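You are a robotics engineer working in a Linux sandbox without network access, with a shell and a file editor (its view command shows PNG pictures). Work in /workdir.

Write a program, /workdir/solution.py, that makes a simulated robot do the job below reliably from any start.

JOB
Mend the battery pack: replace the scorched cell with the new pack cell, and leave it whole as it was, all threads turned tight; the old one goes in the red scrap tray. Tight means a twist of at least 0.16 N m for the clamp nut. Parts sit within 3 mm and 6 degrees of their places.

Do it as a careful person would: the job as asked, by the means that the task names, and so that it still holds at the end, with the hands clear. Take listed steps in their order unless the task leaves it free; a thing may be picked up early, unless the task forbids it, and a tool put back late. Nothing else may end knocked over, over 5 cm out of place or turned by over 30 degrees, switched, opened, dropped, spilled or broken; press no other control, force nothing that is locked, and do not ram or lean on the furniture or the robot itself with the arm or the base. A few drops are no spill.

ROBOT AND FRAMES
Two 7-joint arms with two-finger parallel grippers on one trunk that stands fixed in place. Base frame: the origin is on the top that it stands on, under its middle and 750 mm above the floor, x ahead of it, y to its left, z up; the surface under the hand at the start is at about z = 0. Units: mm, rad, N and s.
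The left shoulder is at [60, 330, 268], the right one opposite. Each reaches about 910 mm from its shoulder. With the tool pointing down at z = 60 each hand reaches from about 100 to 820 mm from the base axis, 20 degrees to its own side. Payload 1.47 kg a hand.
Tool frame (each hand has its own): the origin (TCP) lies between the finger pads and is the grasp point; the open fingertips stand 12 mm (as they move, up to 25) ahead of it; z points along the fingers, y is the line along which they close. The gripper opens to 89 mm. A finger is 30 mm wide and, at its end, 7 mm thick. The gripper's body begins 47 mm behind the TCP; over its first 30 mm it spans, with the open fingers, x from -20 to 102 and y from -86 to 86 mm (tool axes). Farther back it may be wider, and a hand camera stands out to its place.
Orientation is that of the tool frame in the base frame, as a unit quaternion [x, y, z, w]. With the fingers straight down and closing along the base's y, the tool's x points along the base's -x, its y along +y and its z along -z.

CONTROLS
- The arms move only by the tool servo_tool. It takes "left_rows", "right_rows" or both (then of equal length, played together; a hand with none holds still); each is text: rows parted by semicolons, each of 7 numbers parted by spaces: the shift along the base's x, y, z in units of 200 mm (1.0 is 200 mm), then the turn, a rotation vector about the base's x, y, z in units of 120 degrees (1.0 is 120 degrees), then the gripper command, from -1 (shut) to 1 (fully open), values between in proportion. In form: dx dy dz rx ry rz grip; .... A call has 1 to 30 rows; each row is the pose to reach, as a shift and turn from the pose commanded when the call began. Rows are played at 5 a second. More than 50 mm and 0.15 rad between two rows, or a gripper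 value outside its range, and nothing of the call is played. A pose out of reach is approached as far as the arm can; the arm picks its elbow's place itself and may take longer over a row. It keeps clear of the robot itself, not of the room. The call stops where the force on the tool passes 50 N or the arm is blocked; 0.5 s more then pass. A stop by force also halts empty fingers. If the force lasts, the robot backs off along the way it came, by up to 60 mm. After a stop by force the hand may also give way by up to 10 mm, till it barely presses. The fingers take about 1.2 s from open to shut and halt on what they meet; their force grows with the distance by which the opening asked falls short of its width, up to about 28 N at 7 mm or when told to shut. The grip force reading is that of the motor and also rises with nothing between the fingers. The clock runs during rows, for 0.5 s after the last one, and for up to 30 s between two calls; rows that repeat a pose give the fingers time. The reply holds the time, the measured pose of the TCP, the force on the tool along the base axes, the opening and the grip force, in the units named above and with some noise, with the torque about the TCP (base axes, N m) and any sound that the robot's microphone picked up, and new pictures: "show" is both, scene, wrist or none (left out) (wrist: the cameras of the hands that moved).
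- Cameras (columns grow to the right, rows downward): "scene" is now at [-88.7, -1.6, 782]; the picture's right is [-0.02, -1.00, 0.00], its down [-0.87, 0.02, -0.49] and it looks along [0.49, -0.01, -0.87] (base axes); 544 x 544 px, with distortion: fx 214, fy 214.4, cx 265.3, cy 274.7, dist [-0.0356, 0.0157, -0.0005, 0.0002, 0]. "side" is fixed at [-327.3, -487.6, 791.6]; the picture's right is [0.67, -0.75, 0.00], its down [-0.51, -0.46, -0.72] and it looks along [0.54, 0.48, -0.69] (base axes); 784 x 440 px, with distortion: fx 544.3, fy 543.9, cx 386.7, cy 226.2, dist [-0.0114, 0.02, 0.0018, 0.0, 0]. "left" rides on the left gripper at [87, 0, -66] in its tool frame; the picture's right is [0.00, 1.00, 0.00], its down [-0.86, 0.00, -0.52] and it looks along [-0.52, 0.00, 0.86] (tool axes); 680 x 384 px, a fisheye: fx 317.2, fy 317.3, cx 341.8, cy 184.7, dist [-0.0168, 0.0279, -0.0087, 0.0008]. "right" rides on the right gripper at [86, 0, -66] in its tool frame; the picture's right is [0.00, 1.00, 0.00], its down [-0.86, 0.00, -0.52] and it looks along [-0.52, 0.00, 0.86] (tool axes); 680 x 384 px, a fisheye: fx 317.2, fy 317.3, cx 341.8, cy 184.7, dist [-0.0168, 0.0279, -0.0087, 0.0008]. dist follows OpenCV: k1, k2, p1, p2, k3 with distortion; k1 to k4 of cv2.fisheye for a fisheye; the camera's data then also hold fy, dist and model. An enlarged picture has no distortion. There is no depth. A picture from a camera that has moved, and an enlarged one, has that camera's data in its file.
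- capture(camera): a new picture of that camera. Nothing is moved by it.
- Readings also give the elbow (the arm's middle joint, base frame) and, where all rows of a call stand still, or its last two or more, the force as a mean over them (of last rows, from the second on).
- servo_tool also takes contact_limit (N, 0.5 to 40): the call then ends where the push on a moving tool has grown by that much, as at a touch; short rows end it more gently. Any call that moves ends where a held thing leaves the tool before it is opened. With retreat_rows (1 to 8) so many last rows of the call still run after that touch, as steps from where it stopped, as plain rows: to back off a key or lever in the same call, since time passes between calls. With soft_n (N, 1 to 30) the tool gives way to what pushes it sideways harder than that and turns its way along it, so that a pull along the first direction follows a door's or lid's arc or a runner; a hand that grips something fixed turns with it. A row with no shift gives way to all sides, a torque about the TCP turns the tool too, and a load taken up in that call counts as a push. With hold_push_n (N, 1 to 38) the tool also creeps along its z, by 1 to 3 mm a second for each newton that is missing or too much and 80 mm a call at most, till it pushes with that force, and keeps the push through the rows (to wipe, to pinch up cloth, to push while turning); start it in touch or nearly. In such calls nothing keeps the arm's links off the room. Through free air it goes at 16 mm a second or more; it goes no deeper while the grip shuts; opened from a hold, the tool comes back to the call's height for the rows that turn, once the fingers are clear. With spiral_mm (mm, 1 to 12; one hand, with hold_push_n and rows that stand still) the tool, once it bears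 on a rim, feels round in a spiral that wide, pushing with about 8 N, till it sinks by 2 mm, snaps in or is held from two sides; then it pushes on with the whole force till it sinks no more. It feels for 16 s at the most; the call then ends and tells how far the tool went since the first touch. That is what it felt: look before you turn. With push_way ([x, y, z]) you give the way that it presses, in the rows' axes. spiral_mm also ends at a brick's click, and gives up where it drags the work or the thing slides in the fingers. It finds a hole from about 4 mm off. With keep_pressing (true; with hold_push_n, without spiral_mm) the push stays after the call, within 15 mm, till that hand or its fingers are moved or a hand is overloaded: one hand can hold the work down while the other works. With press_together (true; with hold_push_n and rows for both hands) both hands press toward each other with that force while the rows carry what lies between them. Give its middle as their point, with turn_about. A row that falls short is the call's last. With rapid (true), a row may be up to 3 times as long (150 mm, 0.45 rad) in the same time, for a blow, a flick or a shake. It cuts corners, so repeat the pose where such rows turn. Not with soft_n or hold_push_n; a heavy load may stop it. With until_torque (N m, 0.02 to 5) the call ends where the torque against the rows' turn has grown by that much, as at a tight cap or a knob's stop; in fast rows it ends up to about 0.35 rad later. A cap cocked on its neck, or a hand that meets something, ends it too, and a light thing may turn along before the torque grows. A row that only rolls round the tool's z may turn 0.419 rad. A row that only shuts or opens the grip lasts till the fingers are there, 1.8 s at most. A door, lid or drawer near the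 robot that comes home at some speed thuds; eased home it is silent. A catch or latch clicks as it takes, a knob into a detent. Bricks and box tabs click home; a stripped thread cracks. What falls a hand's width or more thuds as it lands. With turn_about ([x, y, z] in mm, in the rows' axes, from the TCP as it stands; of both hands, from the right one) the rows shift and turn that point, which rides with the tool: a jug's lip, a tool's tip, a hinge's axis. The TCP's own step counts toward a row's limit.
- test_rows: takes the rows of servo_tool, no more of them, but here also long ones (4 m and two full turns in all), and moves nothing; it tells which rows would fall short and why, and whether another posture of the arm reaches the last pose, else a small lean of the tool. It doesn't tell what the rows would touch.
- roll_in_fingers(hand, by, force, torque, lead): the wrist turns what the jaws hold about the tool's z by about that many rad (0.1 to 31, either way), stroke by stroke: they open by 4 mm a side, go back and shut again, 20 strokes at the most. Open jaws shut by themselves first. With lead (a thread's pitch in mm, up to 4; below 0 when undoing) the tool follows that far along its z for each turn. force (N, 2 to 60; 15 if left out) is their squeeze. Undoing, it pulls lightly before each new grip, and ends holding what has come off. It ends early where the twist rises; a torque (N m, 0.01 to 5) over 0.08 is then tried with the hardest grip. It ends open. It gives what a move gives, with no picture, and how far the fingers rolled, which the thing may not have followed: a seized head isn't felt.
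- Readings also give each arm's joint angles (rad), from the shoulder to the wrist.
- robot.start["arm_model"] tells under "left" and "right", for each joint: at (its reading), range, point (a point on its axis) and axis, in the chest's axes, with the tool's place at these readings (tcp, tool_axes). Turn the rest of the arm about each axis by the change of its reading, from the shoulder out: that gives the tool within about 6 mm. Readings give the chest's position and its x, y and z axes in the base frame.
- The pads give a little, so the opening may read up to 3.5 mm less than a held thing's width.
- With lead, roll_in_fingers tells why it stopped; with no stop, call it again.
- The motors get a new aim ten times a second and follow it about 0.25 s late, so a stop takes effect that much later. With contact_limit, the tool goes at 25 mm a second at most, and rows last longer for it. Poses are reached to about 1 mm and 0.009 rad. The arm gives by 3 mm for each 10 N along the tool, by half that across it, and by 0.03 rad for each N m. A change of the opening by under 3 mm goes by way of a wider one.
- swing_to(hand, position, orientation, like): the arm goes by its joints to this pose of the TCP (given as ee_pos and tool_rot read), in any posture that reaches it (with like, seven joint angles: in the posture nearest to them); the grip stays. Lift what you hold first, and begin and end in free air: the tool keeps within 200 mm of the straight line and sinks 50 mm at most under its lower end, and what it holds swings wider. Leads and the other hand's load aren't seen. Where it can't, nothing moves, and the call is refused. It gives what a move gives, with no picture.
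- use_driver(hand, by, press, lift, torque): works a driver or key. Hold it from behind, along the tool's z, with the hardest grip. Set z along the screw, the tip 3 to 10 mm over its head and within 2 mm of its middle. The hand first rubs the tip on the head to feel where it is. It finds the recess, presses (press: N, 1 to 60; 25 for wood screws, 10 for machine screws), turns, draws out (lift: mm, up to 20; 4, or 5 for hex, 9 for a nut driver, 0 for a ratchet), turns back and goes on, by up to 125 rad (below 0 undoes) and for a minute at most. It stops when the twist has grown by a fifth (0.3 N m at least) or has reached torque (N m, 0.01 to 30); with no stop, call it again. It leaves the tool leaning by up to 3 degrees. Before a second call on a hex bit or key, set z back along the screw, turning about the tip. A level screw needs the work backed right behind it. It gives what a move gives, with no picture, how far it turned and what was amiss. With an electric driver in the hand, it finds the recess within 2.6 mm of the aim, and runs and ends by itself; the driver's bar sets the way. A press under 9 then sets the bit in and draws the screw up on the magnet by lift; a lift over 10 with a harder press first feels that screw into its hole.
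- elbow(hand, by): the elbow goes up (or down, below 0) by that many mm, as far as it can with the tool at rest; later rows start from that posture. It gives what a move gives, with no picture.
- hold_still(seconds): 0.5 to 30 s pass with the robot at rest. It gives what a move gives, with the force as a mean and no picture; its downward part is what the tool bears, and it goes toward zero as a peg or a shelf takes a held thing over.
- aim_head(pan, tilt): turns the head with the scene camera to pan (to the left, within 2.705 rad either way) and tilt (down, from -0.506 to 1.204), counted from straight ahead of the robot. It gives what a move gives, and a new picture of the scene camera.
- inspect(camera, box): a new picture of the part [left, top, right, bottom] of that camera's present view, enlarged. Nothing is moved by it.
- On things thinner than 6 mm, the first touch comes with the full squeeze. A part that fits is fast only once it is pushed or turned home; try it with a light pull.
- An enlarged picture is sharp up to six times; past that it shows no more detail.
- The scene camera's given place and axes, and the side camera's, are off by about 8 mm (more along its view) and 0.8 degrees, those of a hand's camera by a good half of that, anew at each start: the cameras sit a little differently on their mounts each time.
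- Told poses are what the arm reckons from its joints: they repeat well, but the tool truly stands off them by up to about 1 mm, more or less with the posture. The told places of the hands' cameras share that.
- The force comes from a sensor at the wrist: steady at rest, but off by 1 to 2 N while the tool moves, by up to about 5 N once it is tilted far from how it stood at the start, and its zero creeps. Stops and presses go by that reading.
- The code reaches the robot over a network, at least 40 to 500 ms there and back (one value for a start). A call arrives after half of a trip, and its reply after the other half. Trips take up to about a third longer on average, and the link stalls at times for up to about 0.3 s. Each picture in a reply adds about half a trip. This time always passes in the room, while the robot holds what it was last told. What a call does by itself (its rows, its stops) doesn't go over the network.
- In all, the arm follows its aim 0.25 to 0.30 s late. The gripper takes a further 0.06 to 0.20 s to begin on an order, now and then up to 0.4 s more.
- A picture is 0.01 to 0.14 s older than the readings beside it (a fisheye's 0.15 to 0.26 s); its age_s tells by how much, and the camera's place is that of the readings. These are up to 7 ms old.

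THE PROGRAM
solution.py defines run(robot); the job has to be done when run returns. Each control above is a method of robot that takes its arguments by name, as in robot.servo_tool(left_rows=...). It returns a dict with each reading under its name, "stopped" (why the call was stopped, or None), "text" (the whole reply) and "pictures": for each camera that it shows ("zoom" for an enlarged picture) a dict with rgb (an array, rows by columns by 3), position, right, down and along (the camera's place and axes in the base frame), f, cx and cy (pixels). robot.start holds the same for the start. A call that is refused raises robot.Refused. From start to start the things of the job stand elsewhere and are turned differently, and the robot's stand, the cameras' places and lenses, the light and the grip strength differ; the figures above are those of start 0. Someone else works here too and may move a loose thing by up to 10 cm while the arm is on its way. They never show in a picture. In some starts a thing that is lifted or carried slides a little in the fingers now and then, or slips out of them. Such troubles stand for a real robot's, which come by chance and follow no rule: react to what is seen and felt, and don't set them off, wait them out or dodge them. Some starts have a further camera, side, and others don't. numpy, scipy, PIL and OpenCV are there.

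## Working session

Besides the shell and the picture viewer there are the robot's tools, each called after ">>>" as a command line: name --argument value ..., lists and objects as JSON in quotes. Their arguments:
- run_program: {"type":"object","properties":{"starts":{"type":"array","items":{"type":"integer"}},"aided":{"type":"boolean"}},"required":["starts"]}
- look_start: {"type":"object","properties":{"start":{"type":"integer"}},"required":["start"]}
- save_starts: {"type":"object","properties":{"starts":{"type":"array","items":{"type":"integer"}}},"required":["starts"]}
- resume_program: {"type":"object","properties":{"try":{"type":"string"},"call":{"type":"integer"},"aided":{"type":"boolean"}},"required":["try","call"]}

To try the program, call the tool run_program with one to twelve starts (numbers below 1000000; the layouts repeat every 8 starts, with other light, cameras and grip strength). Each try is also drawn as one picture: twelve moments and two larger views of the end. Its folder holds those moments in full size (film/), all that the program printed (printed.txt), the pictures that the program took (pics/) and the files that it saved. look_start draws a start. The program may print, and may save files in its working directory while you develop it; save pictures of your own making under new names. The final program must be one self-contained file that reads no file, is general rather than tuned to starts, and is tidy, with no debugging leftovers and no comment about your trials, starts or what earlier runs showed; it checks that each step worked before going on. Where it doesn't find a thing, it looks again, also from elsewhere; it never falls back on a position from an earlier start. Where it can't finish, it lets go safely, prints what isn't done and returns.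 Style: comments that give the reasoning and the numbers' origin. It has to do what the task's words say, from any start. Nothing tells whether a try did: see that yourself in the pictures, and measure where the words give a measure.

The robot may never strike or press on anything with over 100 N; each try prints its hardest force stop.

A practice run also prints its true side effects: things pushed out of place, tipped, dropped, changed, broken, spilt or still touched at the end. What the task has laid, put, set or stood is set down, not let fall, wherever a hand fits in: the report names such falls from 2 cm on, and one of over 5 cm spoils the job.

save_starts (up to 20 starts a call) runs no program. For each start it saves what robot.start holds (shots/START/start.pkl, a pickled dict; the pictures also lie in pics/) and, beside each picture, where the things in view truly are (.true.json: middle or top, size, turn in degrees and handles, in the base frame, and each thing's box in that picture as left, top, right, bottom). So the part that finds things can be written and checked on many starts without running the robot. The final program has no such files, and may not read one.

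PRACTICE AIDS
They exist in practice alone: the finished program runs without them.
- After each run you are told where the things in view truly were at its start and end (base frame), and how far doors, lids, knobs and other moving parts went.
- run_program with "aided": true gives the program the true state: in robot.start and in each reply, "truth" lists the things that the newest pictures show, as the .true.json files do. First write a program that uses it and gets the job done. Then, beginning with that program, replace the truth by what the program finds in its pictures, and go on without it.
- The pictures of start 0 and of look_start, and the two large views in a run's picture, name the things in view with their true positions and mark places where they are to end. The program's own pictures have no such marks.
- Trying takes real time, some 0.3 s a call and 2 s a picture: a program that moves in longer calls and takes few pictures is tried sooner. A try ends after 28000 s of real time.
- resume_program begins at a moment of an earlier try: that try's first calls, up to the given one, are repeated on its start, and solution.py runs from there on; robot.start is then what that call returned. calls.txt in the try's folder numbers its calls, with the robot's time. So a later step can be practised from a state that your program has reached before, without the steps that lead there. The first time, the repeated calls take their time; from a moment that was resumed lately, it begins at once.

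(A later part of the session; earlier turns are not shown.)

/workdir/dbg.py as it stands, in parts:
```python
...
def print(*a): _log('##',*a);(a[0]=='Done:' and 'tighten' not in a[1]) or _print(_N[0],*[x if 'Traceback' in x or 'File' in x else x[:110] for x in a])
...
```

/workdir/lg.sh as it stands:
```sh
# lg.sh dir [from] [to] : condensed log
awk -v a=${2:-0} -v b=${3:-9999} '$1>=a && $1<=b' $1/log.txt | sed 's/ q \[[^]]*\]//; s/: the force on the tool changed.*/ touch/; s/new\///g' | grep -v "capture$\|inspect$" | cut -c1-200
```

>>> run_program --starts '[30,31,32,33,34,35,36,37]' --aided true

```text
start 30: the program ran to its end; ended at 1123 s after 431 calls; force stops 0; side effects: none; picture: runs/023_start30/film.png
truly, at the start (base frame, mm): battery pack base middle [131.0, 42.0, 59.0], turned -96.0 degrees; pack cell middle [135.0, 80.0, 42.0], turned -96.0 degrees; pack cell middle [132.0, 55.0, 42.0], turned -96.0 degrees; pack cell middle [224.0, 338.0, 37.0], turned -88.0 degrees; pack cell middle [127.0, 3.0, 42.0], turned -96.0 degrees; cell spacer middle [131.0, 42.0, 60.0], turned -96.0 degrees; copper bus bar middle [131.0, 42.0, 78.0], turned -96.0 degrees; pressure pad middle [131.0, 42.0, 85.0], turned -96.0 degrees; protection board middle [131.0, 42.0, 94.0], turned -96.0 degrees; pack lid middle [131.0, 42.0, 102.0], turned -96.0 degrees; clamp nut middle [137.0, 105.0, 114.0], turned -96.0 degrees; clamp nut middle [124.0, -22.0, 114.0], turned -96.0 degrees; scorched cell middle [129.0, 29.0, 42.0], turned -96.0 degrees; red scrap tray top [200.0, -299.0, 4.0], turned -116.0 degrees; leaflet middle [318.0, 15.0, 133.0], turned -90.0 degrees; dust blower middle [328.0, 335.0, 56.0], turned -85.0 degrees
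truly, at the end (base frame, mm): battery pack base middle [132.0, 20.0, 59.0], turned -66.0 degrees; pack cell middle [138.0, 8.0, 43.0], turned -10.0 degrees; cell spacer middle [132.0, 20.0, 60.0], turned -66.0 degrees; pressure pad middle [132.0, 20.0, 85.0], turned -66.0 degrees; protection board middle [132.0, 20.0, 95.0], turned -66.0 degrees; pack lid middle [132.0, 20.0, 102.0], turned -66.0 degrees; clamp nut middle [269.0, -438.0, 8.0], turned 109.0 degrees; clamp nut middle [158.0, -39.0, 119.0], turned -175.0 degrees; scorched cell middle [198.0, -299.0, 37.0], turned -167.0 degrees; red scrap tray top [200.0, -299.0, 4.0], turned -116.0 degrees; dust blower middle [328.0, 335.0, 56.0], turned -85.0 degrees; leaflet middle [547.0, 445.0, 133.0], turned -90.0 degrees; spares tray middle [224.0, 338.0, 6.0], turned -88.0 degrees; scrap tray middle [200.0, -299.0, 13.0], turned -116.0 degrees; green t-shirt middle [318.0, 535.0, 37.0], its own corners (two of the hem, then the upper outer ends) [[291.0, 504.0, 6.0], [302.0, 562.0, 5.0], [287.0, 624.0, 5.0], [356.0, 489.0, 5.0]], the middle of its top edge [331.0, 594.0, 41.0], 20% lying open; leaflet middle [318.0, 15.0, 133.0], turned -90.0 degrees
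336 the right nut has not caught its thread
337 the right nut slipped out of the fingers
428 Giving up: the right nut is nowhere to be seen
428 Not done: screwing on the right nut; screwing on the left nut; tightening the nuts

start 31: the program ran to its end; ended at 562 s after 260 calls; force stops 0; side effects: none; picture: runs/023_start31/film.png
truly, at the start (base frame, mm): battery pack base middle [125.0, 14.0, 59.0], turned -82.0 degrees; pack cell middle [120.0, 52.0, 42.0], turned -82.0 degrees; pack cell middle [123.0, 27.0, 42.0], turned -82.0 degrees; pack cell middle [170.0, 324.0, 37.0], turned -109.0 degrees; pack cell middle [130.0, -25.0, 42.0], turned -82.0 degrees; cell spacer middle [125.0, 14.0, 60.0], turned -82.0 degrees; copper bus bar middle [125.0, 14.0, 78.0], turned -82.0 degrees; pressure pad middle [125.0, 14.0, 85.0], turned -82.0 degrees; protection board middle [125.0, 14.0, 94.0], turned -82.0 degrees; pack lid middle [125.0, 14.0, 102.0], turned -82.0 degrees; clamp nut middle [117.0, 77.0, 114.0], turned -82.0 degrees; clamp nut middle [133.0, -50.0, 114.0], turned -82.0 degrees; scorched cell middle [127.0, 1.0, 42.0], turned -82.0 degrees; red scrap tray top [223.0, -371.0, 4.0], turned -105.0 degrees; leaflet middle [318.0, 15.0, 133.0], turned -90.0 degrees; dust blower middle [328.0, 335.0, 56.0], turned -85.0 degrees
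truly, at the end (base frame, mm): battery pack base middle [125.0, 14.0, 59.0], turned -82.0 degrees; pack cell middle [120.0, 52.0, 43.0], turned -82.0 degrees; pack cell middle [123.0, 27.0, 43.0], turned -82.0 degrees; pack cell middle [170.0, 324.0, 37.0], turned -109.0 degrees; pack cell middle [130.0, -25.0, 43.0], turned -82.0 degrees; cell spacer middle [125.0, 14.0, 60.0], turned -82.0 degrees; copper bus bar middle [498.0, -536.0, 3.0], turned 90.0 degrees; pressure pad middle [439.0, -534.0, 4.0], turned 90.0 degrees; protection board middle [402.0, -328.0, 6.0], turned -90.0 degrees; pack lid middle [330.0, -389.0, 5.0], turned -90.0 degrees; clamp nut middle [295.0, -284.0, 8.0], turned -59.0 degrees; clamp nut middle [234.0, -499.0, 8.0], turned 129.0 degrees; scorched cell middle [222.0, -372.0, 37.0], turned 165.0 degrees; red scrap tray top [223.0, -371.0, 4.0], turned -105.0 degrees; dust blower middle [328.0, 335.0, 56.0], turned -85.0 degrees; leaflet middle [547.0, 445.0, 133.0], turned -90.0 degrees
212 the left arm did not get where it was sent
223 the left arm did not get where it was sent
235 the left arm did not get where it was sent
246 the left arm did not get where it was sent
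257 the left arm did not get where it was sent
257 Giving up: it did not work in 5 attempts
257 Not done: fitting the new cell; fitting the bus bar; fitting the pressure pad; fitting the protection board; fitting the

start 32: the program ran to its end; ended at 351 s after 145 calls; force stops 0; side effects: none; picture: runs/023_start32/film.png
truly, at the start (base frame, mm): battery pack base middle [125.0, 43.0, 59.0], turned -83.0 degrees; pack cell middle [121.0, 81.0, 42.0], turned -83.0 degrees; pack cell middle [124.0, 56.0, 42.0], turned -83.0 degrees; pack cell middle [221.0, 313.0, 37.0], turned -66.0 degrees; pack cell middle [130.0, 4.0, 42.0], turned -83.0 degrees; cell spacer middle [125.0, 43.0, 60.0], turned -83.0 degrees; copper bus bar middle [125.0, 43.0, 78.0], turned -83.0 degrees; pressure pad middle [125.0, 43.0, 85.0], turned -83.0 degrees; protection board middle [125.0, 43.0, 94.0], turned -83.0 degrees; pack lid middle [125.0, 43.0, 102.0], turned -83.0 degrees; clamp nut middle [118.0, 106.0, 114.0], turned -83.0 degrees; clamp nut middle [133.0, -21.0, 114.0], turned -83.0 degrees; scorched cell middle [127.0, 30.0, 42.0], turned -83.0 degrees; red scrap tray top [200.0, -357.0, 4.0], turned -75.0 degrees; dust blower middle [328.0, 335.0, 56.0], turned -85.0 degrees; leaflet middle [319.0, 2.0, 133.0], turned -90.0 degrees
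truly, at the end (base frame, mm): battery pack base middle [123.0, 44.0, 59.0], turned -84.0 degrees; pack cell middle [119.0, 83.0, 43.0], turned -84.0 degrees; pack cell middle [122.0, 57.0, 43.0], turned -83.0 degrees; pack cell middle [221.0, 313.0, 37.0], turned -66.0 degrees; pack cell middle [127.0, 5.0, 43.0], turned -83.0 degrees; cell spacer middle [123.0, 44.0, 60.0], turned -84.0 degrees; copper bus bar middle [123.0, 44.0, 78.0], turned -84.0 degrees; pressure pad middle [123.0, 44.0, 85.0], turned -84.0 degrees; protection board middle [123.0, 44.0, 95.0], turned -84.0 degrees; pack lid middle [365.0, -329.0, 5.0], turned 91.0 degrees; clamp nut middle [296.0, -366.0, 8.0], turned 35.0 degrees; clamp nut middle [297.0, -294.0, 8.0], turned 33.0 degrees; scorched cell middle [125.0, 31.0, 43.0], turned -83.0 degrees; red scrap tray top [200.0, -357.0, 4.0], turned -75.0 degrees; dust blower middle [328.0, 335.0, 56.0], turned -85.0 degrees; leaflet middle [547.0, 445.0, 133.0], turned -90.0 degrees
142 Giving up: the protection board is nowhere to be seen
142 Not done: taking off the protection board; taking off the pressure pad; taking off the bus bar; finding the scorched cel

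start 33: the program ran to its end; ended at 1241 s after 548 calls; force stops 0; side effects: none; picture: runs/023_start33/film.png
truly, at the start (base frame, mm): battery pack base middle [131.0, 45.0, 59.0], turned -83.0 degrees; pack cell middle [126.0, 83.0, 42.0], turned -83.0 degrees; pack cell middle [129.0, 58.0, 42.0], turned -83.0 degrees; pack cell middle [170.0, 326.0, 37.0], turned -86.0 degrees; pack cell middle [136.0, 6.0, 42.0], turned -83.0 degrees; cell spacer middle [131.0, 45.0, 60.0], turned -83.0 degrees; copper bus bar middle [131.0, 45.0, 78.0], turned -83.0 degrees; pressure pad middle [131.0, 45.0, 85.0], turned -83.0 degrees; protection board middle [131.0, 45.0, 94.0], turned -83.0 degrees; pack lid middle [131.0, 45.0, 102.0], turned -83.0 degrees; clamp nut middle [123.0, 108.0, 114.0], turned -83.0 degrees; clamp nut middle [139.0, -19.0, 114.0], turned -83.0 degrees; scorched cell middle [132.0, 32.0, 42.0], turned -83.0 degrees; red scrap tray top [189.0, -347.0, 4.0], turned -124.0 degrees; dust blower middle [328.0, 335.0, 56.0], turned -85.0 degrees; leaflet middle [318.0, 15.0, 133.0], turned -90.0 degrees
truly, at the end (base frame, mm): battery pack base middle [138.0, 45.0, 59.0], turned -78.0 degrees; pack cell middle [130.0, 83.0, 42.0], turned -78.0 degrees; pack cell middle [136.0, 58.0, 42.0], turned -78.0 degrees; pack cell middle [141.0, 33.0, 42.0], turned -135.0 degrees; pack cell middle [146.0, 7.0, 42.0], turned -78.0 degrees; cell spacer middle [138.0, 46.0, 60.0], turned -78.0 degrees; pressure pad middle [138.0, 45.0, 85.0], turned -78.0 degrees; protection board middle [138.0, 45.0, 94.0], turned -78.0 degrees; pack lid middle [138.0, 45.0, 102.0], turned -78.0 degrees; clamp nut middle [125.0, 108.0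, 114.0], turned 90.0 degrees; clamp nut middle [152.0, -17.0, 114.0], turned 171.0 degrees; scorched cell middle [189.0, -347.0, 37.0], turned 173.0 degrees; red scrap tray top [189.0, -347.0, 4.0], turned -124.0 degrees; dust blower middle [328.0, 335.0, 56.0], turned -85.0 degrees; leaflet middle [547.0, 445.0, 133.0], turned -90.0 degrees; green t-shirt middle [318.0, 535.0, 37.0], its own corners (two of the hem, then the upper outer ends) [[291.0, 504.0, 6.0], [302.0, 562.0, 5.0], [287.0, 623.0, 5.0], [356.0, 489.0, 5.0]], the middle of its top edge [331.0, 594.0, 41.0], 20% lying open
214 the new cell has been moved
316 the right arm did not get where it was sent
545 Done: tightening the nuts

start 34: the program ran to its end; ended at 1149 s after 509 calls; force stops 0; side effects: none; picture: runs/023_start34/film.png
truly, at the start (base frame, mm): battery pack base middle [139.0, 31.0, 59.0], turned -95.0 degrees; pack cell middle [142.0, 70.0, 42.0], turned -95.0 degrees; pack cell middle [140.0, 44.0, 42.0], turned -95.0 degrees; pack cell middle [200.0, 304.0, 37.0], turned -57.0 degrees; pack cell middle [135.0, -8.0, 42.0], turned -95.0 degrees; cell spacer middle [139.0, 31.0, 60.0], turned -95.0 degrees; copper bus bar middle [139.0, 31.0, 78.0], turned -95.0 degrees; pressure pad middle [139.0, 31.0, 85.0], turned -95.0 degrees; protection board middle [139.0, 31.0, 94.0], turned -95.0 degrees; pack lid middle [139.0, 31.0, 102.0], turned -95.0 degrees; clamp nut middle [145.0, 95.0, 114.0], turned -95.0 degrees; clamp nut middle [133.0, -33.0, 114.0], turned -95.0 degrees; scorched cell middle [137.0, 18.0, 42.0], turned -95.0 degrees; red scrap tray top [210.0, -330.0, 4.0], turned -106.0 degrees; leaflet middle [318.0, 15.0, 133.0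], turned -90.0 degrees; dust blower middle [328.0, 335.0, 56.0], turned -85.0 degrees
truly, at the end (base frame, mm): battery pack base middle [137.0, 25.0, 59.0], turned -101.0 degrees; pack cell middle [145.0, 64.0, 42.0], turned -101.0 degrees; pack cell middle [139.0, 39.0, 42.0], turned -101.0 degrees; pack cell middle [135.0, 13.0, 42.0], turned -142.0 degrees; pack cell middle [129.0, -13.0, 42.0], turned -101.0 degrees; cell spacer middle [137.0, 26.0, 60.0], turned -101.0 degrees; copper bus bar middle [137.0, 25.0, 78.0], turned -101.0 degrees; pressure pad middle [137.0, 26.0, 85.0], turned -101.0 degrees; protection board middle [137.0, 26.0, 94.0], turned -101.0 degrees; pack lid middle [137.0, 26.0, 102.0], turned -101.0 degrees; clamp nut middle [149.0, 88.0, 114.0], turned -154.0 degrees; clamp nut middle [125.0, -38.0, 114.0], turned 74.0 degrees; scorched cell middle [210.0, -330.0, 37.0], turned -179.0 degrees; red scrap tray top [210.0, -330.0, 4.0], turned -106.0 degrees; dust blower middle [328.0, 335.0, 56.0], turned -85.0 degrees; leaflet middle [547.0, 445.0, 133.0], turned -90.0 degrees
506 Done: tightening the nuts

start 35: the program ran to its end; ended at 1037 s after 416 calls; force stops 5, the hardest at 69 N; side effects: scrap tray was pushed out of place; picture: runs/023_start35/film.png
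truly, at the start (base frame, mm): battery pack base middle [108.0, -10.0, 59.0], turned -89.0 degrees; pack cell middle [107.0, 29.0, 42.0], turned -89.0 degrees; pack cell middle [108.0, 3.0, 42.0], turned -89.0 degrees; pack cell middle [201.0, 337.0, 37.0], turned -112.0 degrees; pack cell middle [109.0, -49.0, 42.0], turned -89.0 degrees; cell spacer middle [108.0, -10.0, 60.0], turned -89.0 degrees; copper bus bar middle [108.0, -10.0, 78.0], turned -89.0 degrees; pressure pad middle [108.0, -10.0, 85.0], turned -89.0 degrees; protection board middle [108.0, -10.0, 94.0], turned -89.0 degrees; pack lid middle [108.0, -10.0, 102.0], turned -89.0 degrees; clamp nut middle [106.0, 54.0, 114.0], turned -89.0 degrees; clamp nut middle [110.0, -74.0, 114.0], turned -89.0 degrees; scorched cell middle [108.0, -23.0, 42.0], turned -89.0 degrees; red scrap tray top [204.0, -347.0, 4.0], turned -64.0 degrees; leaflet middle [301.0, -9.0, 133.0], turned -89.0 degrees; cloth tray middle [543.0, -255.0, 11.0], turned -90.0 degrees
truly, at the end (base frame, mm): battery pack base middle [293.0, -353.0, 59.0], turned -97.0 degrees; pack cell middle [298.0, -314.0, 43.0], turned -97.0 degrees; pack cell middle [294.0, -341.0, 43.0], turned -96.0 degrees; pack cell middle [291.0, -366.0, 43.0], turned -176.0 degrees; pack cell middle [288.0, -392.0, 43.0], turned -96.0 degrees; cell spacer middle [293.0, -353.0, 60.0], turned -98.0 degrees; copper bus bar middle [293.0, -353.0, 78.0], turned -97.0 degrees; pressure pad middle [293.0, -353.0, 85.0], turned -97.0 degrees; protection board middle [293.0, -353.0, 95.0], turned -98.0 degrees; pack lid middle [293.0, -353.0, 102.0], turned -97.0 degrees; clamp nut middle [301.0, -289.0, 119.0], turned -46.0 degrees; clamp nut middle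 [284.0, -416.0, 115.0], turned 7.0 degrees; scorched cell middle [221.0, -498.0, 37.0], turned 137.0 degrees; red scrap tray top [222.0, -498.0, 4.0], turned -101.0 degrees; dust blower middle [328.0, 335.0, 56.0], turned -85.0 degrees; leaflet middle [547.0, 445.0, 133.0], turned -90.0 degrees
403 the left nut has not caught its thread
405 the right arm did not get where it was sent
407 the right arm did not get where it was sent
409 the right arm did not get where it was sent
411 the right arm did not get where it was sent
411 Giving up: it did not work in 5 attempts
411 Not done: screwing on the left nut; tightening the nuts

start 36: the program ran to its end; ended at 1199 s after 475 calls; force stops 0; side effects: none; picture: runs/023_start36/film.png
truly, at the start (base frame, mm): battery pack base middle [136.0, 47.0, 59.0], turned -99.0 degrees; pack cell middle [142.0, 86.0, 42.0], turned -99.0 degrees; pack cell middle [138.0, 60.0, 42.0], turned -99.0 degrees; pack cell middle [219.0, 300.0, 37.0], turned -82.0 degrees; pack cell middle [130.0, 9.0, 42.0], turned -99.0 degrees; cell spacer middle [136.0, 47.0, 60.0], turned -99.0 degrees; copper bus bar middle [136.0, 47.0, 78.0], turned -99.0 degrees; pressure pad middle [136.0, 47.0, 85.0], turned -99.0 degrees; protection board middle [136.0, 47.0, 94.0], turned -99.0 degrees; pack lid middle [136.0, 47.0, 102.0], turned -99.0 degrees; clamp nut middle [146.0, 110.0, 114.0], turned -99.0 degrees; clamp nut middle [126.0, -16.0, 114.0], turned -99.0 degrees; scorched cell middle [134.0, 34.0, 42.0], turned -99.0 degrees; red scrap tray top [183.0, -311.0, 4.0], turned -97.0 degrees; leaflet middle [318.0, 15.0, 133.0], turned -90.0 degrees; cloth tray middle [543.0, -255.0, 11.0], turned -90.0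 degrees
truly, at the end (base frame, mm): battery pack base middle [139.0, 45.0, 59.0], turned -96.0 degrees; pack cell middle [143.0, 84.0, 43.0], turned -96.0 degrees; pack cell middle [140.0, 58.0, 43.0], turned -96.0 degrees; pack cell middle [138.0, 32.0, 43.0], turned -19.0 degrees; pack cell middle [134.0, 7.0, 43.0], turned -96.0 degrees; cell spacer middle [139.0, 45.0, 60.0], turned -96.0 degrees; copper bus bar middle [139.0, 46.0, 78.0], turned -96.0 degrees; pressure pad middle [139.0, 46.0, 85.0], turned -96.0 degrees; protection board middle [139.0, 46.0, 95.0], turned -96.0 degrees; pack lid middle [139.0, 45.0, 102.0], turned -96.0 degrees; clamp nut middle [146.0, 109.0, 115.0], turned 45.0 degrees; clamp nut middle [132.0, -18.0, 115.0], turned -45.0 degrees; scorched cell middle [181.0, -311.0, 37.0], turned -171.0 degrees; red scrap tray top [183.0, -311.0, 4.0], turned -97.0 degrees; dust blower middle [328.0, 335.0, 56.0], turned -85.0 degrees; leaflet middle [547.0, 445.0, 133.0], turned -90.0 degrees
169 the bus bar slipped out of the fingers
211 the new cell slipped out of the fingers
294 the protection board has been moved
443 the right arm did not get where it was sent
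450 the right arm did not get where it was sent
457 the right arm did not get where it was sent
465 the right arm did not get where it was sent
472 the right arm did not get where it was sent
472 Giving up: it did not work in 5 attempts
472 Not done: tightening the nuts

start 37: the program ran to its end; ended at 716 s after 302 calls; force stops 0; side effects: none; picture: runs/023_start37/film.png
truly, at the start (base frame, mm): battery pack base middle [143.0, 35.0, 59.0], turned -93.0 degrees; pack cell middle [145.0, 74.0, 42.0], turned -93.0 degrees; pack cell middle [144.0, 48.0, 42.0], turned -93.0 degrees; pack cell middle [225.0, 306.0, 37.0], turned -77.0 degrees; pack cell middle [141.0, -4.0, 42.0], turned -93.0 degrees; cell spacer middle [143.0, 35.0, 60.0], turned -93.0 degrees; copper bus bar middle [143.0, 35.0, 78.0], turned -93.0 degrees; pressure pad middle [143.0, 35.0, 85.0], turned -93.0 degrees; protection board middle [143.0, 35.0, 94.0], turned -93.0 degrees; pack lid middle [143.0, 35.0, 102.0], turned -93.0 degrees; clamp nut middle [146.0, 99.0, 114.0], turned -93.0 degrees; clamp nut middle [140.0, -29.0, 114.0], turned -93.0 degrees; scorched cell middle [143.0, 22.0, 42.0], turned -93.0 degrees; red scrap tray top [225.0, -331.0, 4.0], turned -59.0 degrees; leaflet middle [318.0, 15.0, 133.0], turned -90.0 degrees; dust blower middle [328.0, 335.0, 56.0], turned -85.0 degrees
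truly, at the end (base frame, mm): battery pack base middle [143.0, 27.0, 59.0], turned -95.0 degrees; pack cell middle [147.0, 66.0, 43.0], turned -94.0 degrees; pack cell middle [144.0, 40.0, 43.0], turned -94.0 degrees; pack cell middle [143.0, 14.0, 43.0], turned -16.0 degrees; pack cell middle [140.0, -12.0, 43.0], turned -94.0 degrees; cell spacer middle [143.0, 27.0, 60.0], turned -95.0 degrees; copper bus bar middle [143.0, 27.0, 78.0], turned -95.0 degrees; pressure pad middle [143.0, 26.0, 85.0], turned -95.0 degrees; protection board middle [143.0, 27.0, 95.0], turned -95.0 degrees; pack lid middle [342.0, -329.0, 5.0], turned -90.0 degrees; clamp nut middle [270.0, -437.0, 8.0], turned 101.0 degrees; clamp nut middle [222.0, -509.0, 8.0], turned 118.0 degrees; scorched cell middle [225.0, -331.0, 37.0], turned -179.0 degrees; red scrap tray top [225.0, -331.0, 4.0], turned -59.0 degrees; dust blower middle [328.0, 335.0, 56.0], turned -85.0 degrees; leaflet middle [547.0, 445.0, 133.0], turned -90.0 degrees
155 the pressure pad slipped out of the fingers
299 Giving up: the protection board is nowhere to be seen
299 Not done: fitting the protection board; fitting the lid; screwing on the right nut; screwing on the left nut; tightening
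```

```bash
cd /workdir && bash lg.sh runs/023_start30 322 340; echo; bash lg.sh runs/023_start35 388 407; echo; grep -h "thread_holds" runs/023_start3[0345]/log.txt | sed 's/ q \[[^]]*\]//' | grep start_thread | cut -c1-130
```

```text
322 t878 screw_on/pick_up/take/reach_down/feel r [ 292.9 -367.7 26.4] f [-0.7 0.4 -0.7] tq 0.0 w 39.9  
323 t879 screw_on/pick_up/take/grasp/set_opening r [ 292.9 -367.6 26.5] f [-0.8 0.4 -0.6] tq 0.0 w 25.5  
324 t882 screw_on/pick_up/take r [ 293.3 -367.6 60.9] f [-0.8 0.4 -0.9] tq -0.01 w 25.5  
324 t882 ROUTE [ 293. -368. 155. 75. 0.] [ 210. -199. 155. 100. 0.] [126. -30. 161. 126. 0.]
325 t886 screw_on/start_thread/bring_over/travel r [126.1 -30.1 159.9] f [-1.1 1. -1.1] tq -0.01 w 25.5  
327 t886 HOLD right nut [1.5 0.3 9.7] [0. 0.] 0.54 0.88 0.04 0.04 0.04 ERR [-0.6 0.3 1.2] 0.0 tilt 0
327 t886 PRIOR right nut ERR [ 0.4 -0.8 -0.6] 0.0 tilt 0
328 t889 screw_on/start_thread/bring_over/settle r [127.2 -31.2 148.7] f [-0.7 0.5 -0.9] tq -0.01 w 25.5  
329 t892 screw_on/start_thread/feel r [128.3 -30.2 142. ] f [ 0.7 0.7 -1.3] tq -0.01 w 25.5 stopped in row 10 (right hand) touch
330 t908 screw_on/start_thread/feel_round r [128.6 -42.7 139.3] f [-2.1 -0.3 6. ] tq 0.01 w 25.2  ['the right tool went since the first touch: [0.3, -12.3, 0.0]']
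331 t909 screw_on/start_thread/feel r [127.7 -43.2 138.8] f [-3.3 -0.9 -0.6] tq -0.01 w 25.2 stopped in row 2 (right hand) touch
332 t912 screw_on/start_thread r [127.7 -42.7 137.7] f [-1.9 2.3 -4.2] tq 0.0 w 25.2  
333 t918 screw_on/start_thread/stroke r [127.8 -29.2 136.8] f [-0.3 0.1 -1. ] tq -0.02 w 0.0  
334 t925 screw_on/start_thread/stroke r [127.7 -29.2 136.4] f [-0.5 0.1 -1.1] tq -0.01 w 0.0  
335 t927 screw_on/start_thread/thread_holds r [127.7 -28.9 138.4] f [-0.5 0.2 -0.9] tq -0.01 w 0.0  
336 t929 screw_on/start_thread/thread_holds r [127.7 -29.2 136.1] f [-0.7 0.2 -0.9] tq -0.02 w 0.0  
336 t929 ## the right nut has not caught its thread
337 t931 back_off r [127.6 -29.4 196.3] f [-0.5 -0.2 -0.9] tq -0.02 w 0.0  
337 t931 ## the right nut slipped out of the fingers
338 t933 back_off/set_opening r [127.6 -29.6 196.1] f [-0.4 0.1 -0.9] tq -0.02 w 8.1  
339 t935 back_off r [127.5 -29.3 256.6] f [-0.4 0. -0.8] tq -0.02 w 8.1  
340 t937 screw_on/pick_up/locate/lookouts/travel r [128.5 -30.4 277. ] f [-0.5 0.1 -0.8] tq -0.01 w 45.9  

388 t961 screw_on/pick_up/take/grasp/set_opening r [ 294.2 -294. 26.1] f [0.2 0.3 0.3] tq -0.01 w 25.9  
389 t963 screw_on/pick_up/take r [ 293.6 -294.4 61.6] f [ 0.3 0.3 -0.3] tq -0.01 w 25.9  
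389 t963 ROUTE [ 294. -294. 177. -90. 0.] [ 107. -181. 177. 19. 0.] [100. 52. 177. 128. 0.]
390 t970 screw_on/start_thread/bring_over/travel r [102.6 -10.1 176.8] f [ 0.2 -0.2 -0.1] tq -0.02 w 25.9  
391 t972 screw_on/start_thread/bring_over/travel r [100.4 51.9 160. ] f [ 0.3 0. -0.2] tq -0.01 w 25.9  
393 t972 HOLD left nut [-1. 0.2 10.5] [0. 0.] 0.25 0.88 0.12 0.12 0.12 ERR [ 1.2 -0.7 0.5] 0.0 tilt 0
393 t972 PRIOR left nut ERR [ 0.6 0.5 -0.1] 0.0 tilt 0
394 t974 screw_on/start_thread/bring_over/settle r [100.3 53.2 149.3] f [ 0.4 0.3 -0.3] tq -0.02 w 25.9  
395 t975 screw_on/start_thread/bring_over/settle r [ 99.2 52.9 149.5] f [ 0.4 0.1 -0. ] tq -0.02 w 25.9  
396 t978 screw_on/start_thread/feel r [ 99.8 53.1 142.2] f [ 1.6 0.1 -0.6] tq -0.02 w 25.9 stopped in row 11 (right hand) touch
397 t988 screw_on/start_thread/feel_round r [108.5 56.3 139.2] f [ 1.9 -0.6 6.3] tq -0.03 w 25.9  ['the right tool went since the first touch: [9.1, 3.4, -0.2]']
398 t989 screw_on/start_thread/feel r [108.5 56.3 139.2] f [0.8 0.3 0.4] tq -0.01 w 25.9 stopped in row 3 (right hand) touch
399 t992 screw_on/start_thread r [109. 58.1 138.5] f [0. 5.3 0.5] tq 0.02 w 25.9  
400 t997 screw_on/start_thread/stroke r [100.7 54.9 138.3] f [0.5 4.4 1.7] tq 0.02 w 24.8  
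401 t1003 screw_on/start_thread/stroke r [100.7 52.1 136.8] f [0.9 3.8 0.2] tq 0.01 w 25.6  
402 t1005 screw_on/start_thread/thread_holds r [100.4 51.1 137.6] f [-0.2 4.2 -0.4] tq 0.0 w 25.6  
403 t1006 screw_on/start_thread/thread_holds r [100.3 51.3 137.4] f [-0.4 2.2 -1.2] tq -0.02 w 25.6  
403 t1006 ## the left nut has not caught its thread
404 t1008 back_off r [100.2 50.8 197.8] f [ 0.2 0.3 -9. ] tq -0.02 w 25.6  
404 t1008 ROUTE [100. 52. 198. -72. 0.] [ 197. -241. 188. -81. 0.] [ 294. -295. 188. -90. 0.]
405 t1013 back_off/park/set_down/travel r [ 307.2 -298.1 145.3] f [ 0.2 2.2 -3. ] tq -0.12 w 26.4 stopped in row 18 (right hand): the force on the tool passed its limit at 69 N (the readings are from 
405 t1013 ## the right arm did not get where it was sent
406 t1015 back_off r [ 306.1 -297.7 204.4] f [ 0.3 -0.7 -8.7] tq -0.03 w 25.2  ['stops so far: 1, the hardest at 69 N']
407 t1017 back_off/park/set_down/travel r [ 304. -295.3 133.2] f [-0.8 2.1 -2.9] tq -0.05 w 24.8 stopped in row 7 (right hand): the force on the tool passed its limit at 60 N (the readings are from af
407 t1017 ## the right arm did not get where it was sent

335 t927 screw_on/start_thread/thread_holds r [127.7 -28.9 138.4] f [-0.5 0.2 -0.9] tq -0.01 w 0.0  
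336 t929 screw_on/start_thread/thread_holds r [127.7 -29.2 136.1] f [-0.7 0.2 -0.9] tq -0.02 w 0.0  
368 t842 screw_on/start_thread/thread_holds r [137.1 -19.4 136. ] f [-0.3 -1.7 -2. ] tq -0.01 w 25.6  
369 t843 screw_on/start_thread/thread_holds r [137.3 -20.1 134.8] f [-1. -3.1 0.3] tq 0.01 w 25.6  
419 t992 screw_on/start_thread/thread_holds r [122.6 106.6 137.2] f [-0.1 -1.6 -4. ] tq -0.02 w 25.3  
420 t993 screw_on/start_thread/thread_holds r [122.6 107.1 137.1] f [-0.3 1.8 0. ] tq 0.01 w 25.3  
329 t776 screw_on/start_thread/thread_holds r [128.6 -40.4 136.8] f [ 0. 2.6 -4.2] tq -0.04 w 26.0  
330 t777 screw_on/start_thread/thread_holds r [128.6 -40.4 136.8] f [-0.7 -0.8 -0.8] tq -0.04 w 26.0  
378 t899 screw_on/start_thread/thread_holds r [147.2 85.8 140.6] f [-0.4 2.1 -3.3] tq -0.05 w 25.6  
379 t900 screw_on/start_thread/thread_holds r [147.2 85.8 140.6] f [-0.7 0.5 -0.9] tq -0.05 w 25.6  
348 t857 screw_on/start_thread/thread_holds r [105.2 -73.9 136.5] f [ 0.5 1.5 -2.9] tq -0.02 w 24.8  
349 t858 screw_on/start_thread/thread_holds r [105.3 -74. 136.5] f [ 0.1 -1.5 0.3] tq -0.02 w 24.8  
402 t1005 screw_on/start_thread/thread_holds r [100.4 51.1 137.6] f [-0.2 4.2 -0.4] tq 0.0 w 25.6  
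403 t1006 screw_on/start_thread/thread_holds r [100.3 51.3 137.4] f [-0.4 2.2 -1.2] tq -0.02 w 25.6  
```

```bash
cd /workdir && grep "PRIOR" runs/023_start*/log.txt | python3 -c "
import sys,re
for l in sys.stdin:
    m=re.search(r'ERR \[(.*)\] (\S+) tilt (\S+)',l)
    if not m: print(l.strip());continue
    e=[float(x) for x in m[1].split()]
    if 'board' in l: e[2]+=3
    if max(map(abs,e))>1.8 or abs(float(m[2]))>0.9 or int(m[3])>1: print(l.strip()[14:])
"; bash lg.sh runs/023_start36 163 180; bash lg.sh runs/023_start36 206 222;  bash lg.sh runs/023_start37 151 160
```

```text
30/log.txt:265 t731 PRIOR pressure pad ERR [-0.1 -0.7 2. ] 0.7 tilt 0
32/log.txt:108 t289 PRIOR right nut ERR [-2.6 -0.6 0.1] 0.0 tilt 0
33/log.txt:232 t537 PRIOR new cell ERR [-0. -1.8 2.2] 0.0 tilt 1
33/log.txt:296 t692 PRIOR protection board ERR [ 0.4 -2. -4. ] -0.0 tilt 0
33/log.txt:411 t951 PRIOR left nut ERR [ 0.3 -1.9 -0.1] 0.0 tilt 0
35/log.txt:110 t306 PRIOR right nut ERR [-0.3 -2. 0.1] 0.0 tilt 0
35/log.txt:144 t372 PRIOR protection board ERR [ 0.1 2.5 -2.9] 0.1 tilt 0
36/log.txt:331 t831 PRIOR lid ERR [-0.1 -0.6 3.5] -0.2 tilt 0
163 t443 take_off/take/reach_down/travel r [134.9 46.7 125.7] f [-0.1 -0.1 -0.3] tq -0.02 w 25.5  
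164 t444 take_off/take/reach_down/settle r [134.9 46.8 125.8] f [-0.4 -0.5 -0.1] tq -0.02 w 25.5  
165 t446 take_off/take/reach_down/settle r [135.9 47. 126. ] f [-0.4 -0.3 0. ] tq -0.02 w 25.5  
166 t448 take_off/take/reach_down/feel r [136.2 47.3 101. ] f [-0.2 -0.3 0.6] tq -0.02 w 25.5  
167 t450 take_off/take/grasp/set_opening r [136.1 47.2 100.8] f [-0.5 0.1 0.5] tq -0.02 w 18.0  
168 t453 take_off/take r [136.5 47.1 156.3] f [-0.6 -0.2 -1.4] tq -0.02 w 18.0  
168 t453 ROUTE [136. 47. 156. 81. 0.] [ 281. -424. 154. 40. 0.] [ 486. -654. 154. 0. 0.]
169 t460 take_off/park/set_down/travel r [ 486.8 -654. 60.2] f [-0.8 -0.1 0.3] tq -0.02 w 0.0  
169 t460 ## the bus bar slipped out of the fingers
170 t462 back_off/set_opening r [ 486.7 -653.7 60.7] f [-0.4 -0.2 -0.1] tq -0.02 w 8.1  
171 t464 back_off r [ 486.7 -654.2 120.8] f [-1. 0.1 0.1] tq -0.02 w 8.1  
172 t466 take_off/locate/lookouts/travel r [ 486.8 -653.3 130. ] f [-0.8 -0.2 0. ] tq -0.02 w 38.3  
174 t466 SIGHT bus bar [ 487.1 -653.9 6. -0.9 0. ] 0.95 0.97 0.20 0.94 ERR [-0.9 -0.9 0. ] 0.1 tilt 0
175 t469 take_off/locate/travel r [ 487.5 -653. 96.3] f [-0.1 -0.3 -0.2] tq -0.01 w 38.3  
176 t469 SIGHT bus bar [ 487.4 -654. 6. -0.9 0. ] 0.92 0.92 0.94 0.91 ERR [-0.6 -1. 0. ] 0.1 tilt 0
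176 t469 ## Done: taking off the bus bar
176 t469 ROUTE [ 487. -654. 154. -1. 0.] [ 251. -363. 154. 40. 0.] [136. 47. 154. 81. 0.]
177 t476 find_scorched_cell/see_pack/locate/lookouts/travel r [136. 47.8 153.7] f [-0.7 -0.1 -0.1] tq -0.02 w 54.5  
178 t476 SIGHT spacer [135.6 47.1 64. 80.8 0. ] 0.58 0.58 0.59 0.38 ERR [-0.4 0.1 0. ] -0.2 tilt 0
178 t476 ## Done: finding the scorched cell
179 t479 scrap/see_pack/locate/lookouts/travel r [136. 47.7 153.7] f [-0.8 -0.1 -0.1] tq -0.02 w 54.5  
180 t479 SIGHT spacer [135.5 47.3 64. 80.7 0. ] 0.56 0.56 0.54 0.41 ERR [-0.5 0.3 0. ] -0.3 tilt 0
206 t530 install/pick_up/take/reach_down/travel l [220.7 300.9 107.6] f [ 0.1 0.3 -0.2] tq 0.01 w 32.5  
207 t532 install/pick_up/take/reach_down/settle l [220.8 300.8 107.6] f [ 0.1 0.3 -0.1] tq 0.02 w 32.5  
208 t533 install/pick_up/take/reach_down/settle l [221.7 301.1 106.5] f [ 0. 0.4 -0.1] tq 0.02 w 32.5  
209 t536 install/pick_up/take/reach_down/feel l [221.4 301.4 81.8] f [ 0. 0.5 -0.1] tq 0.02 w 32.5  
210 t538 install/pick_up/take/grasp/set_opening l [221.4 301.3 81.8] f [ 0.1 0.5 -0. ] tq 0.02 w 18.0  
211 t540 install/pick_up/take l [221.4 301.4 116.2] f [ 0.2 0.3 -0.4] tq 0.01 w 0.0 stopped in row 6 (left hand): the held thing left the tool; the commanded pose is now the measured one 
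211 t540 ## the new cell slipped out of the fingers
212 t541 back_off/set_opening l [221.4 301.5 116.1] f [ 0.2 0.4 -0.4] tq 0.01 w 8.1  
213 t544 back_off l [221.4 301.4 176.5] f [ 0. 0.5 -0.2] tq 0.02 w 8.1  
214 t546 install/pick_up/locate/lookouts/travel l [220.8 301.9 193.9] f [ 0.1 0.2 -0.4] tq 0.01 w 38.0  
216 t546 SIGHT new cell [ 220. 300.7 69. -180. 0. ] 0.81 0.81 0.08 0.75 ERR [1. 0.7 0. ] 0.0 tilt 0
217 t550 install/pick_up/locate/travel l [219.3 300.8 163.2] f [ 0.3 0.4 -0.5] tq 0.01 w 38.0  
219 t550 SIGHT new cell [ 220. 301.2 69. -180. 0. ] 0.85 0.88 0.85 0.77 ERR [1. 1.2 0. ] 0.0 tilt 0
220 t553 install/pick_up/travel l [219.7 300.9 117. ] f [ 0.1 0.5 -0.3] tq 0.02 w 31.9  
222 t553 SIGHT new cell [ 220.9 301.1 69. -180. 0. ] 0.77 0.79 0.73 0.79 ERR [1.9 1.1 0. ] 0.0 tilt 0
151 t385 take_off/take/reach_down/settle r [142. 35.4 132. ] f [-0. 0.3 -0.3] tq 0.01 w 33.6  
152 t388 take_off/take/reach_down/feel r [142. 35.4 106.3] f [-0.4 0.1 -0.8] tq 0.01 w 33.6  
153 t389 take_off/take/grasp/set_opening r [142. 35.4 107.3] f [ 0.5 -0.2 -0.3] tq 0.06 w 26.1  
154 t391 take_off/take r [141.7 35.6 156.2] f [ 0.1 0.4 -0.9] tq 0.01 w 26.1  
154 t391 ROUTE [142. 36. 160. 87. 0.] [ 206. -249. 160. -2. 0.] [ 510. -534. 160. -90. 0.]
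155 t399 take_off/park/set_down/travel r [ 510. -533.8 61. ] f [-0.1 0.1 -0.4] tq 0.01 w 0.0 stopped in row 29 (right hand): the held thing left the tool; the commanded pose is now the measured one ['
155 t399 ## the pressure pad slipped out of the fingers
156 t401 back_off/set_opening r [ 510. -533.9 61. ] f [ 0. 0.2 -0.3] tq 0.01 w 8.1  
157 t403 back_off r [ 510. -533.7 121.2] f [ 0. 0.2 -0.7] tq 0.01 w 8.1  
158 t405 take_off/locate/lookouts/travel r [ 509.6 -534.5 132.7] f [-0. 0.4 -0.5] tq 0.01 w 45.5  
159 t405 SIGHT pressure pad [ 521. -544.4 8. -92.5 0. ] 0.91 0.91 0.24 0.87 ERR [ 2. -1.4 0. ] -0.5 tilt 0
160 t407 take_off/locate/travel r [ 520.9 -545.1 97.8] f [-0. 0.3 -0.5] tq 0.01 w 45.5  
```

```bash
cd /workdir && for s in 33 34 36; do grep -h "start_thread/feel\|start_thread r\|HOLD.*nut" runs/023_start$s/log.txt | tail -n +3| sed 's/ q \[[^]]*\]//; s/: the force on the tool changed.*/ touch/' | cut -c1-190; done; bash lg.sh runs/023_start36 425 452; grep "^443 t[0-9]* tig" runs/023_start36/log.txt
```

```text
359 t814 HOLD right nut [-0.8 0.2 10.4] [0. 0.] 0.46 0.79 0.17 0.17 0.17 ERR [ 1. -1.3 -0.3] 0.0 tilt 0
362 t820 screw_on/start_thread/feel r [136.3 -18.5 143.3] f [-0.3 0.7 0.4] tq 0.0 w 25.3 stopped in row 9 (right hand) touch
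363 t824 screw_on/start_thread/feel_round r [138. -20.6 137.9] f [-0.2 -0.1 6.2] tq 0.0 w 25.3 stopped in row 3 (right hand): it sank and bears again, or is held from two sides; the commande
364 t825 screw_on/start_thread/feel r [138. -20.6 137.9] f [-0.4 0.8 0.7] tq 0.0 w 25.3 stopped in row 3 (right hand) touch
365 t828 screw_on/start_thread r [137.1 -19.2 137.2] f [-0.8 4.7 2.1] tq 0.03 w 25.3  
411 t951 HOLD left nut [ 1.9 -0. 13.4] [ 0. -10.] 0.79 0.96 0.25 0.25 0.25 ERR [ 0.3 -2. -0.1] 0.0 tilt 0
413 t956 screw_on/start_thread/feel r [122.9 107.3 145.5] f [-0.1 -0.4 0.6] tq 0.0 w 25.9 stopped in row 10 (right hand) touch
414 t970 screw_on/start_thread/feel_round r [130.9 112. 139.9] f [0.7 0.7 6.6] tq 0.0 w 25.9  ['the right tool went since the first touch: [7.8, 5.4, -4.2]']
415 t971 screw_on/start_thread/feel r [130.8 112. 139.9] f [-0.3 1. 0.7] tq -0.01 w 25.9 stopped in row 3 (right hand) touch
416 t978 screw_on/start_thread r [130.4 114.2 139.2] f [-1.8 4.6 1.7] tq 0.01 w 25.9  
323 t754 HOLD right nut [ 1.1 0.2 10. ] [0. 0.] 0.42 0.71 0.17 0.17 0.17 ERR [-0.2 -0.2 0.7] 0.0 tilt 0
325 t759 screw_on/start_thread/feel r [129.3 -43.1 138.6] f [-0.5 0.2 -1.9] tq -0.03 w 25.3 stopped in row 12 (right hand) touch
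326 t762 screw_on/start_thread r [128.9 -41.3 138.4] f [-3. 2.2 -0.2] tq -0.01 w 25.3  
372 t877 HOLD left nut [-0.3 0.4 11.2] [0. 0.] 0.67 0.96 0.17 0.17 0.17 ERR [ 1.1 -1. -0.1] 0.0 tilt 0
374 t882 screw_on/start_thread/feel r [147.4 85.1 142.2] f [ 0. 0.4 -1. ] tq -0.03 w 26.0 stopped in row 11 (right hand) touch
375 t885 screw_on/start_thread r [147.4 85.5 141.5] f [-0.8 0.7 -0.8] tq -0.02 w 26.0  
352 t867 HOLD right nut [-0.5 -0. 10.6] [0. 0.] 0.58 0.96 0.17 0.17 0.17 ERR [ 0.7 -1. 0.4] 0.0 tilt 0
354 t873 screw_on/start_thread/feel r [125.6 -17. 138.8] f [ 1.5 -0.4 -0.2] tq -0.03 w 26.1 stopped in row 13 (right hand) touch
355 t876 screw_on/start_thread r [124.7 -15.5 138.2] f [0. 3. 2.6] tq -0.01 w 26.1  
402 t1008 HOLD left nut [ 4.2 -0. 12. ] [ 0. -10.] 0.58 1.00 0.08 0.08 0.08 ERR [-0.1 0.4 1.9] 0.0 tilt 0
404 t1014 screw_on/start_thread/feel r [147.8 107.7 141.8] f [-0.5 0.8 0.1] tq -0.03 w 25.2 stopped in row 13 (right hand) touch
405 t1020 screw_on/start_thread r [147.6 108.8 141.2] f [-0.3 5.5 0.3] tq -0.01 w 25.2  
425 t1088 screw_on/stroke r [145.7 109.6 134.9] f [ 0.1 3.1 -1. ] tq -0.01 w 25.2  
426 t1095 screw_on/stroke r [145.7 109.6 134.5] f [ 0.3 2.6 -0.5] tq -0.01 w 26.1  
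427 t1101 screw_on/stroke r [146.1 109.5 134.2] f [-0.2 2.5 -0.1] tq -0.05 w 25.5  
428 t1103 screw_on/let_go_of/set_opening r [146.4 108.3 134.4] f [-0.6 0.6 -0.4] tq -0.03 w 34.5  
429 t1104 screw_on/let_go_of r [145.9 108.8 158.9] f [-1.1 0. 0.2] tq -0.03 w 34.5  
430 t1110 screw_on/touch/travel r [146. 109.2 165.3] f [-0.8 -0. -0.3] tq -0.03 w 34.5  
431 t1111 screw_on/touch/set_opening r [146. 109.2 165.2] f [-0.8 -0.1 -0.3] tq -0.03 w 0.0  
432 t1113 screw_on/touch/settle r [146.5 108.6 159.8] f [-0.7 0.2 -0.2] tq -0.03 w 0.0  
433 t1114 screw_on/touch/settle r [145.7 109. 160.1] f [-0.9 -0.1 -0.1] tq -0.02 w 0.0  
434 t1118 screw_on/touch/feel r [145.7 108.9 147. ] f [-0.6 0. 0.4] tq -0.03 w 0.0 stopped in row 16 (right hand) touch
435 t1120 screw_on/touch r [145.8 109.5 164.6] f [-0.5 -0.1 -0.6] tq -0.03 w 0.0  
435 t1120 TOUCH left nut 122.0
435 t1120 ROUTE [146. 109. 165. 80. 0.] [141. 78. 181. 80. 0.] [135. 46. 197. 80. 0.]
436 t1122 screw_on/see_pack/locate/lookouts/travel r [135.7 46.4 197.7] f [-0.8 -0.5 -0.1] tq -0.03 w 55.7  
437 t1122 SIGHT lid [138.7 45.5 107. 83.5 0. ] 0.58 0.58 0.57 0.58 ERR [-0.3 0.5 0. ] -0.5 tilt 0
437 t1122 ## Done: screwing on the left nut
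438 t1124 tighten/see_pack/locate/lookouts/travel r [139. 45.9 197.3] f [-0.5 -0.1 -0.1] tq -0.02 w 55.7  
439 t1124 SIGHT lid [138.7 45.2 107. 83.5 0. ] 0.61 0.61 0.60 0.56 ERR [-0.3 0.2 0. ] -0.5 tilt 0
439 t1124 ROUTE [139. 46. 197. 84. 0.] [142. 77. 178. 105. 0.] [146. 109. 158. 126. 0.]
440 t1128 tighten/reach_down/travel r [146.4 109. 157.8] f [-0.6 0.3 -0.5] tq -0.03 w 33.6  
441 t1129 tighten/reach_down/settle r [146.3 108.9 157.8] f [-0.9 -0.3 -0.3] tq -0.03 w 33.6  
442 t1131 tighten/reach_down/settle r [145.8 109.2 158.9] f [-0.7 -0. -0.4] tq -0.03 w 33.6  
443 t1133 tighten/reach_down/feel r [147.5 109.5 148.6] f [-1. 0.5 0. ] tq -0.03 w 33.6  
443 t1133 ## the right arm did not get where it was sent
444 t1134 back_off/set_opening r [147.4 109.6 148.5] f [-0.7 0.2 0.1] tq -0.03 w 41.5  
445 t1137 back_off r [147.4 109.6 208.6] f [-0.6 0.3 -0.4] tq -0.03 w 41.5  
445 t1137 ROUTE [148. 110. 209. 126. 0.] [143. 77. 203. 105. 0.] [139. 45. 197. 84. 0.]
446 t1140 tighten/see_pack/locate/lookouts/travel r [139. 45.2 197.3] f [-0.9 -0.1 0.2] tq -0.03 w 55.7  
447 t1140 SIGHT lid [138.7 45.4 107. 83.5 0. ] 0.64 0.64 0.60 0.60 ERR [-0.3 0.4 0. ] -0.5 tilt 0
447 t1140 ROUTE [139. 45. 197. 84. 0.] [142. 77. 178. 105. 0.] [146. 109. 158. 126. 0.]
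448 t1143 tighten/reach_down/travel r [146.2 108.9 158.1] f [-0.4 0.5 -0.4] tq -0.03 w 33.6  
449 t1145 tighten/reach_down/settle r [146.1 108.8 158.1] f [-0.5 0.1 0.1] tq -0.02 w 33.6  
450 t1146 tighten/reach_down/feel r [147.1 109. 147.5] f [-0.6 -0.2 -0.4] tq -0.02 w 33.6  
450 t1146 ## the right arm did not get where it was sent
451 t1148 back_off/set_opening r [147.1 109.1 147.4] f [-1.2 -0.2 -0.2] tq -0.03 w 41.5  
452 t1151 back_off r [146.8 109. 207.8] f [-0.5 -0.3 -0.5] tq -0.03 w 41.5  
452 t1151 ROUTE [147. 109. 208. 126. 0.] [143. 77. 202. 105. 0.] [139. 45. 197. 84. 0.]
443 t1133 tighten/reach_down/feel r [147.5 109.5 148.6] f [-1. 0.5 0. ] tq -0.03 w 33.6 q [ 3.1 -0.4 -1.6 2.2 -0.5 0.9 -0.4]  
```

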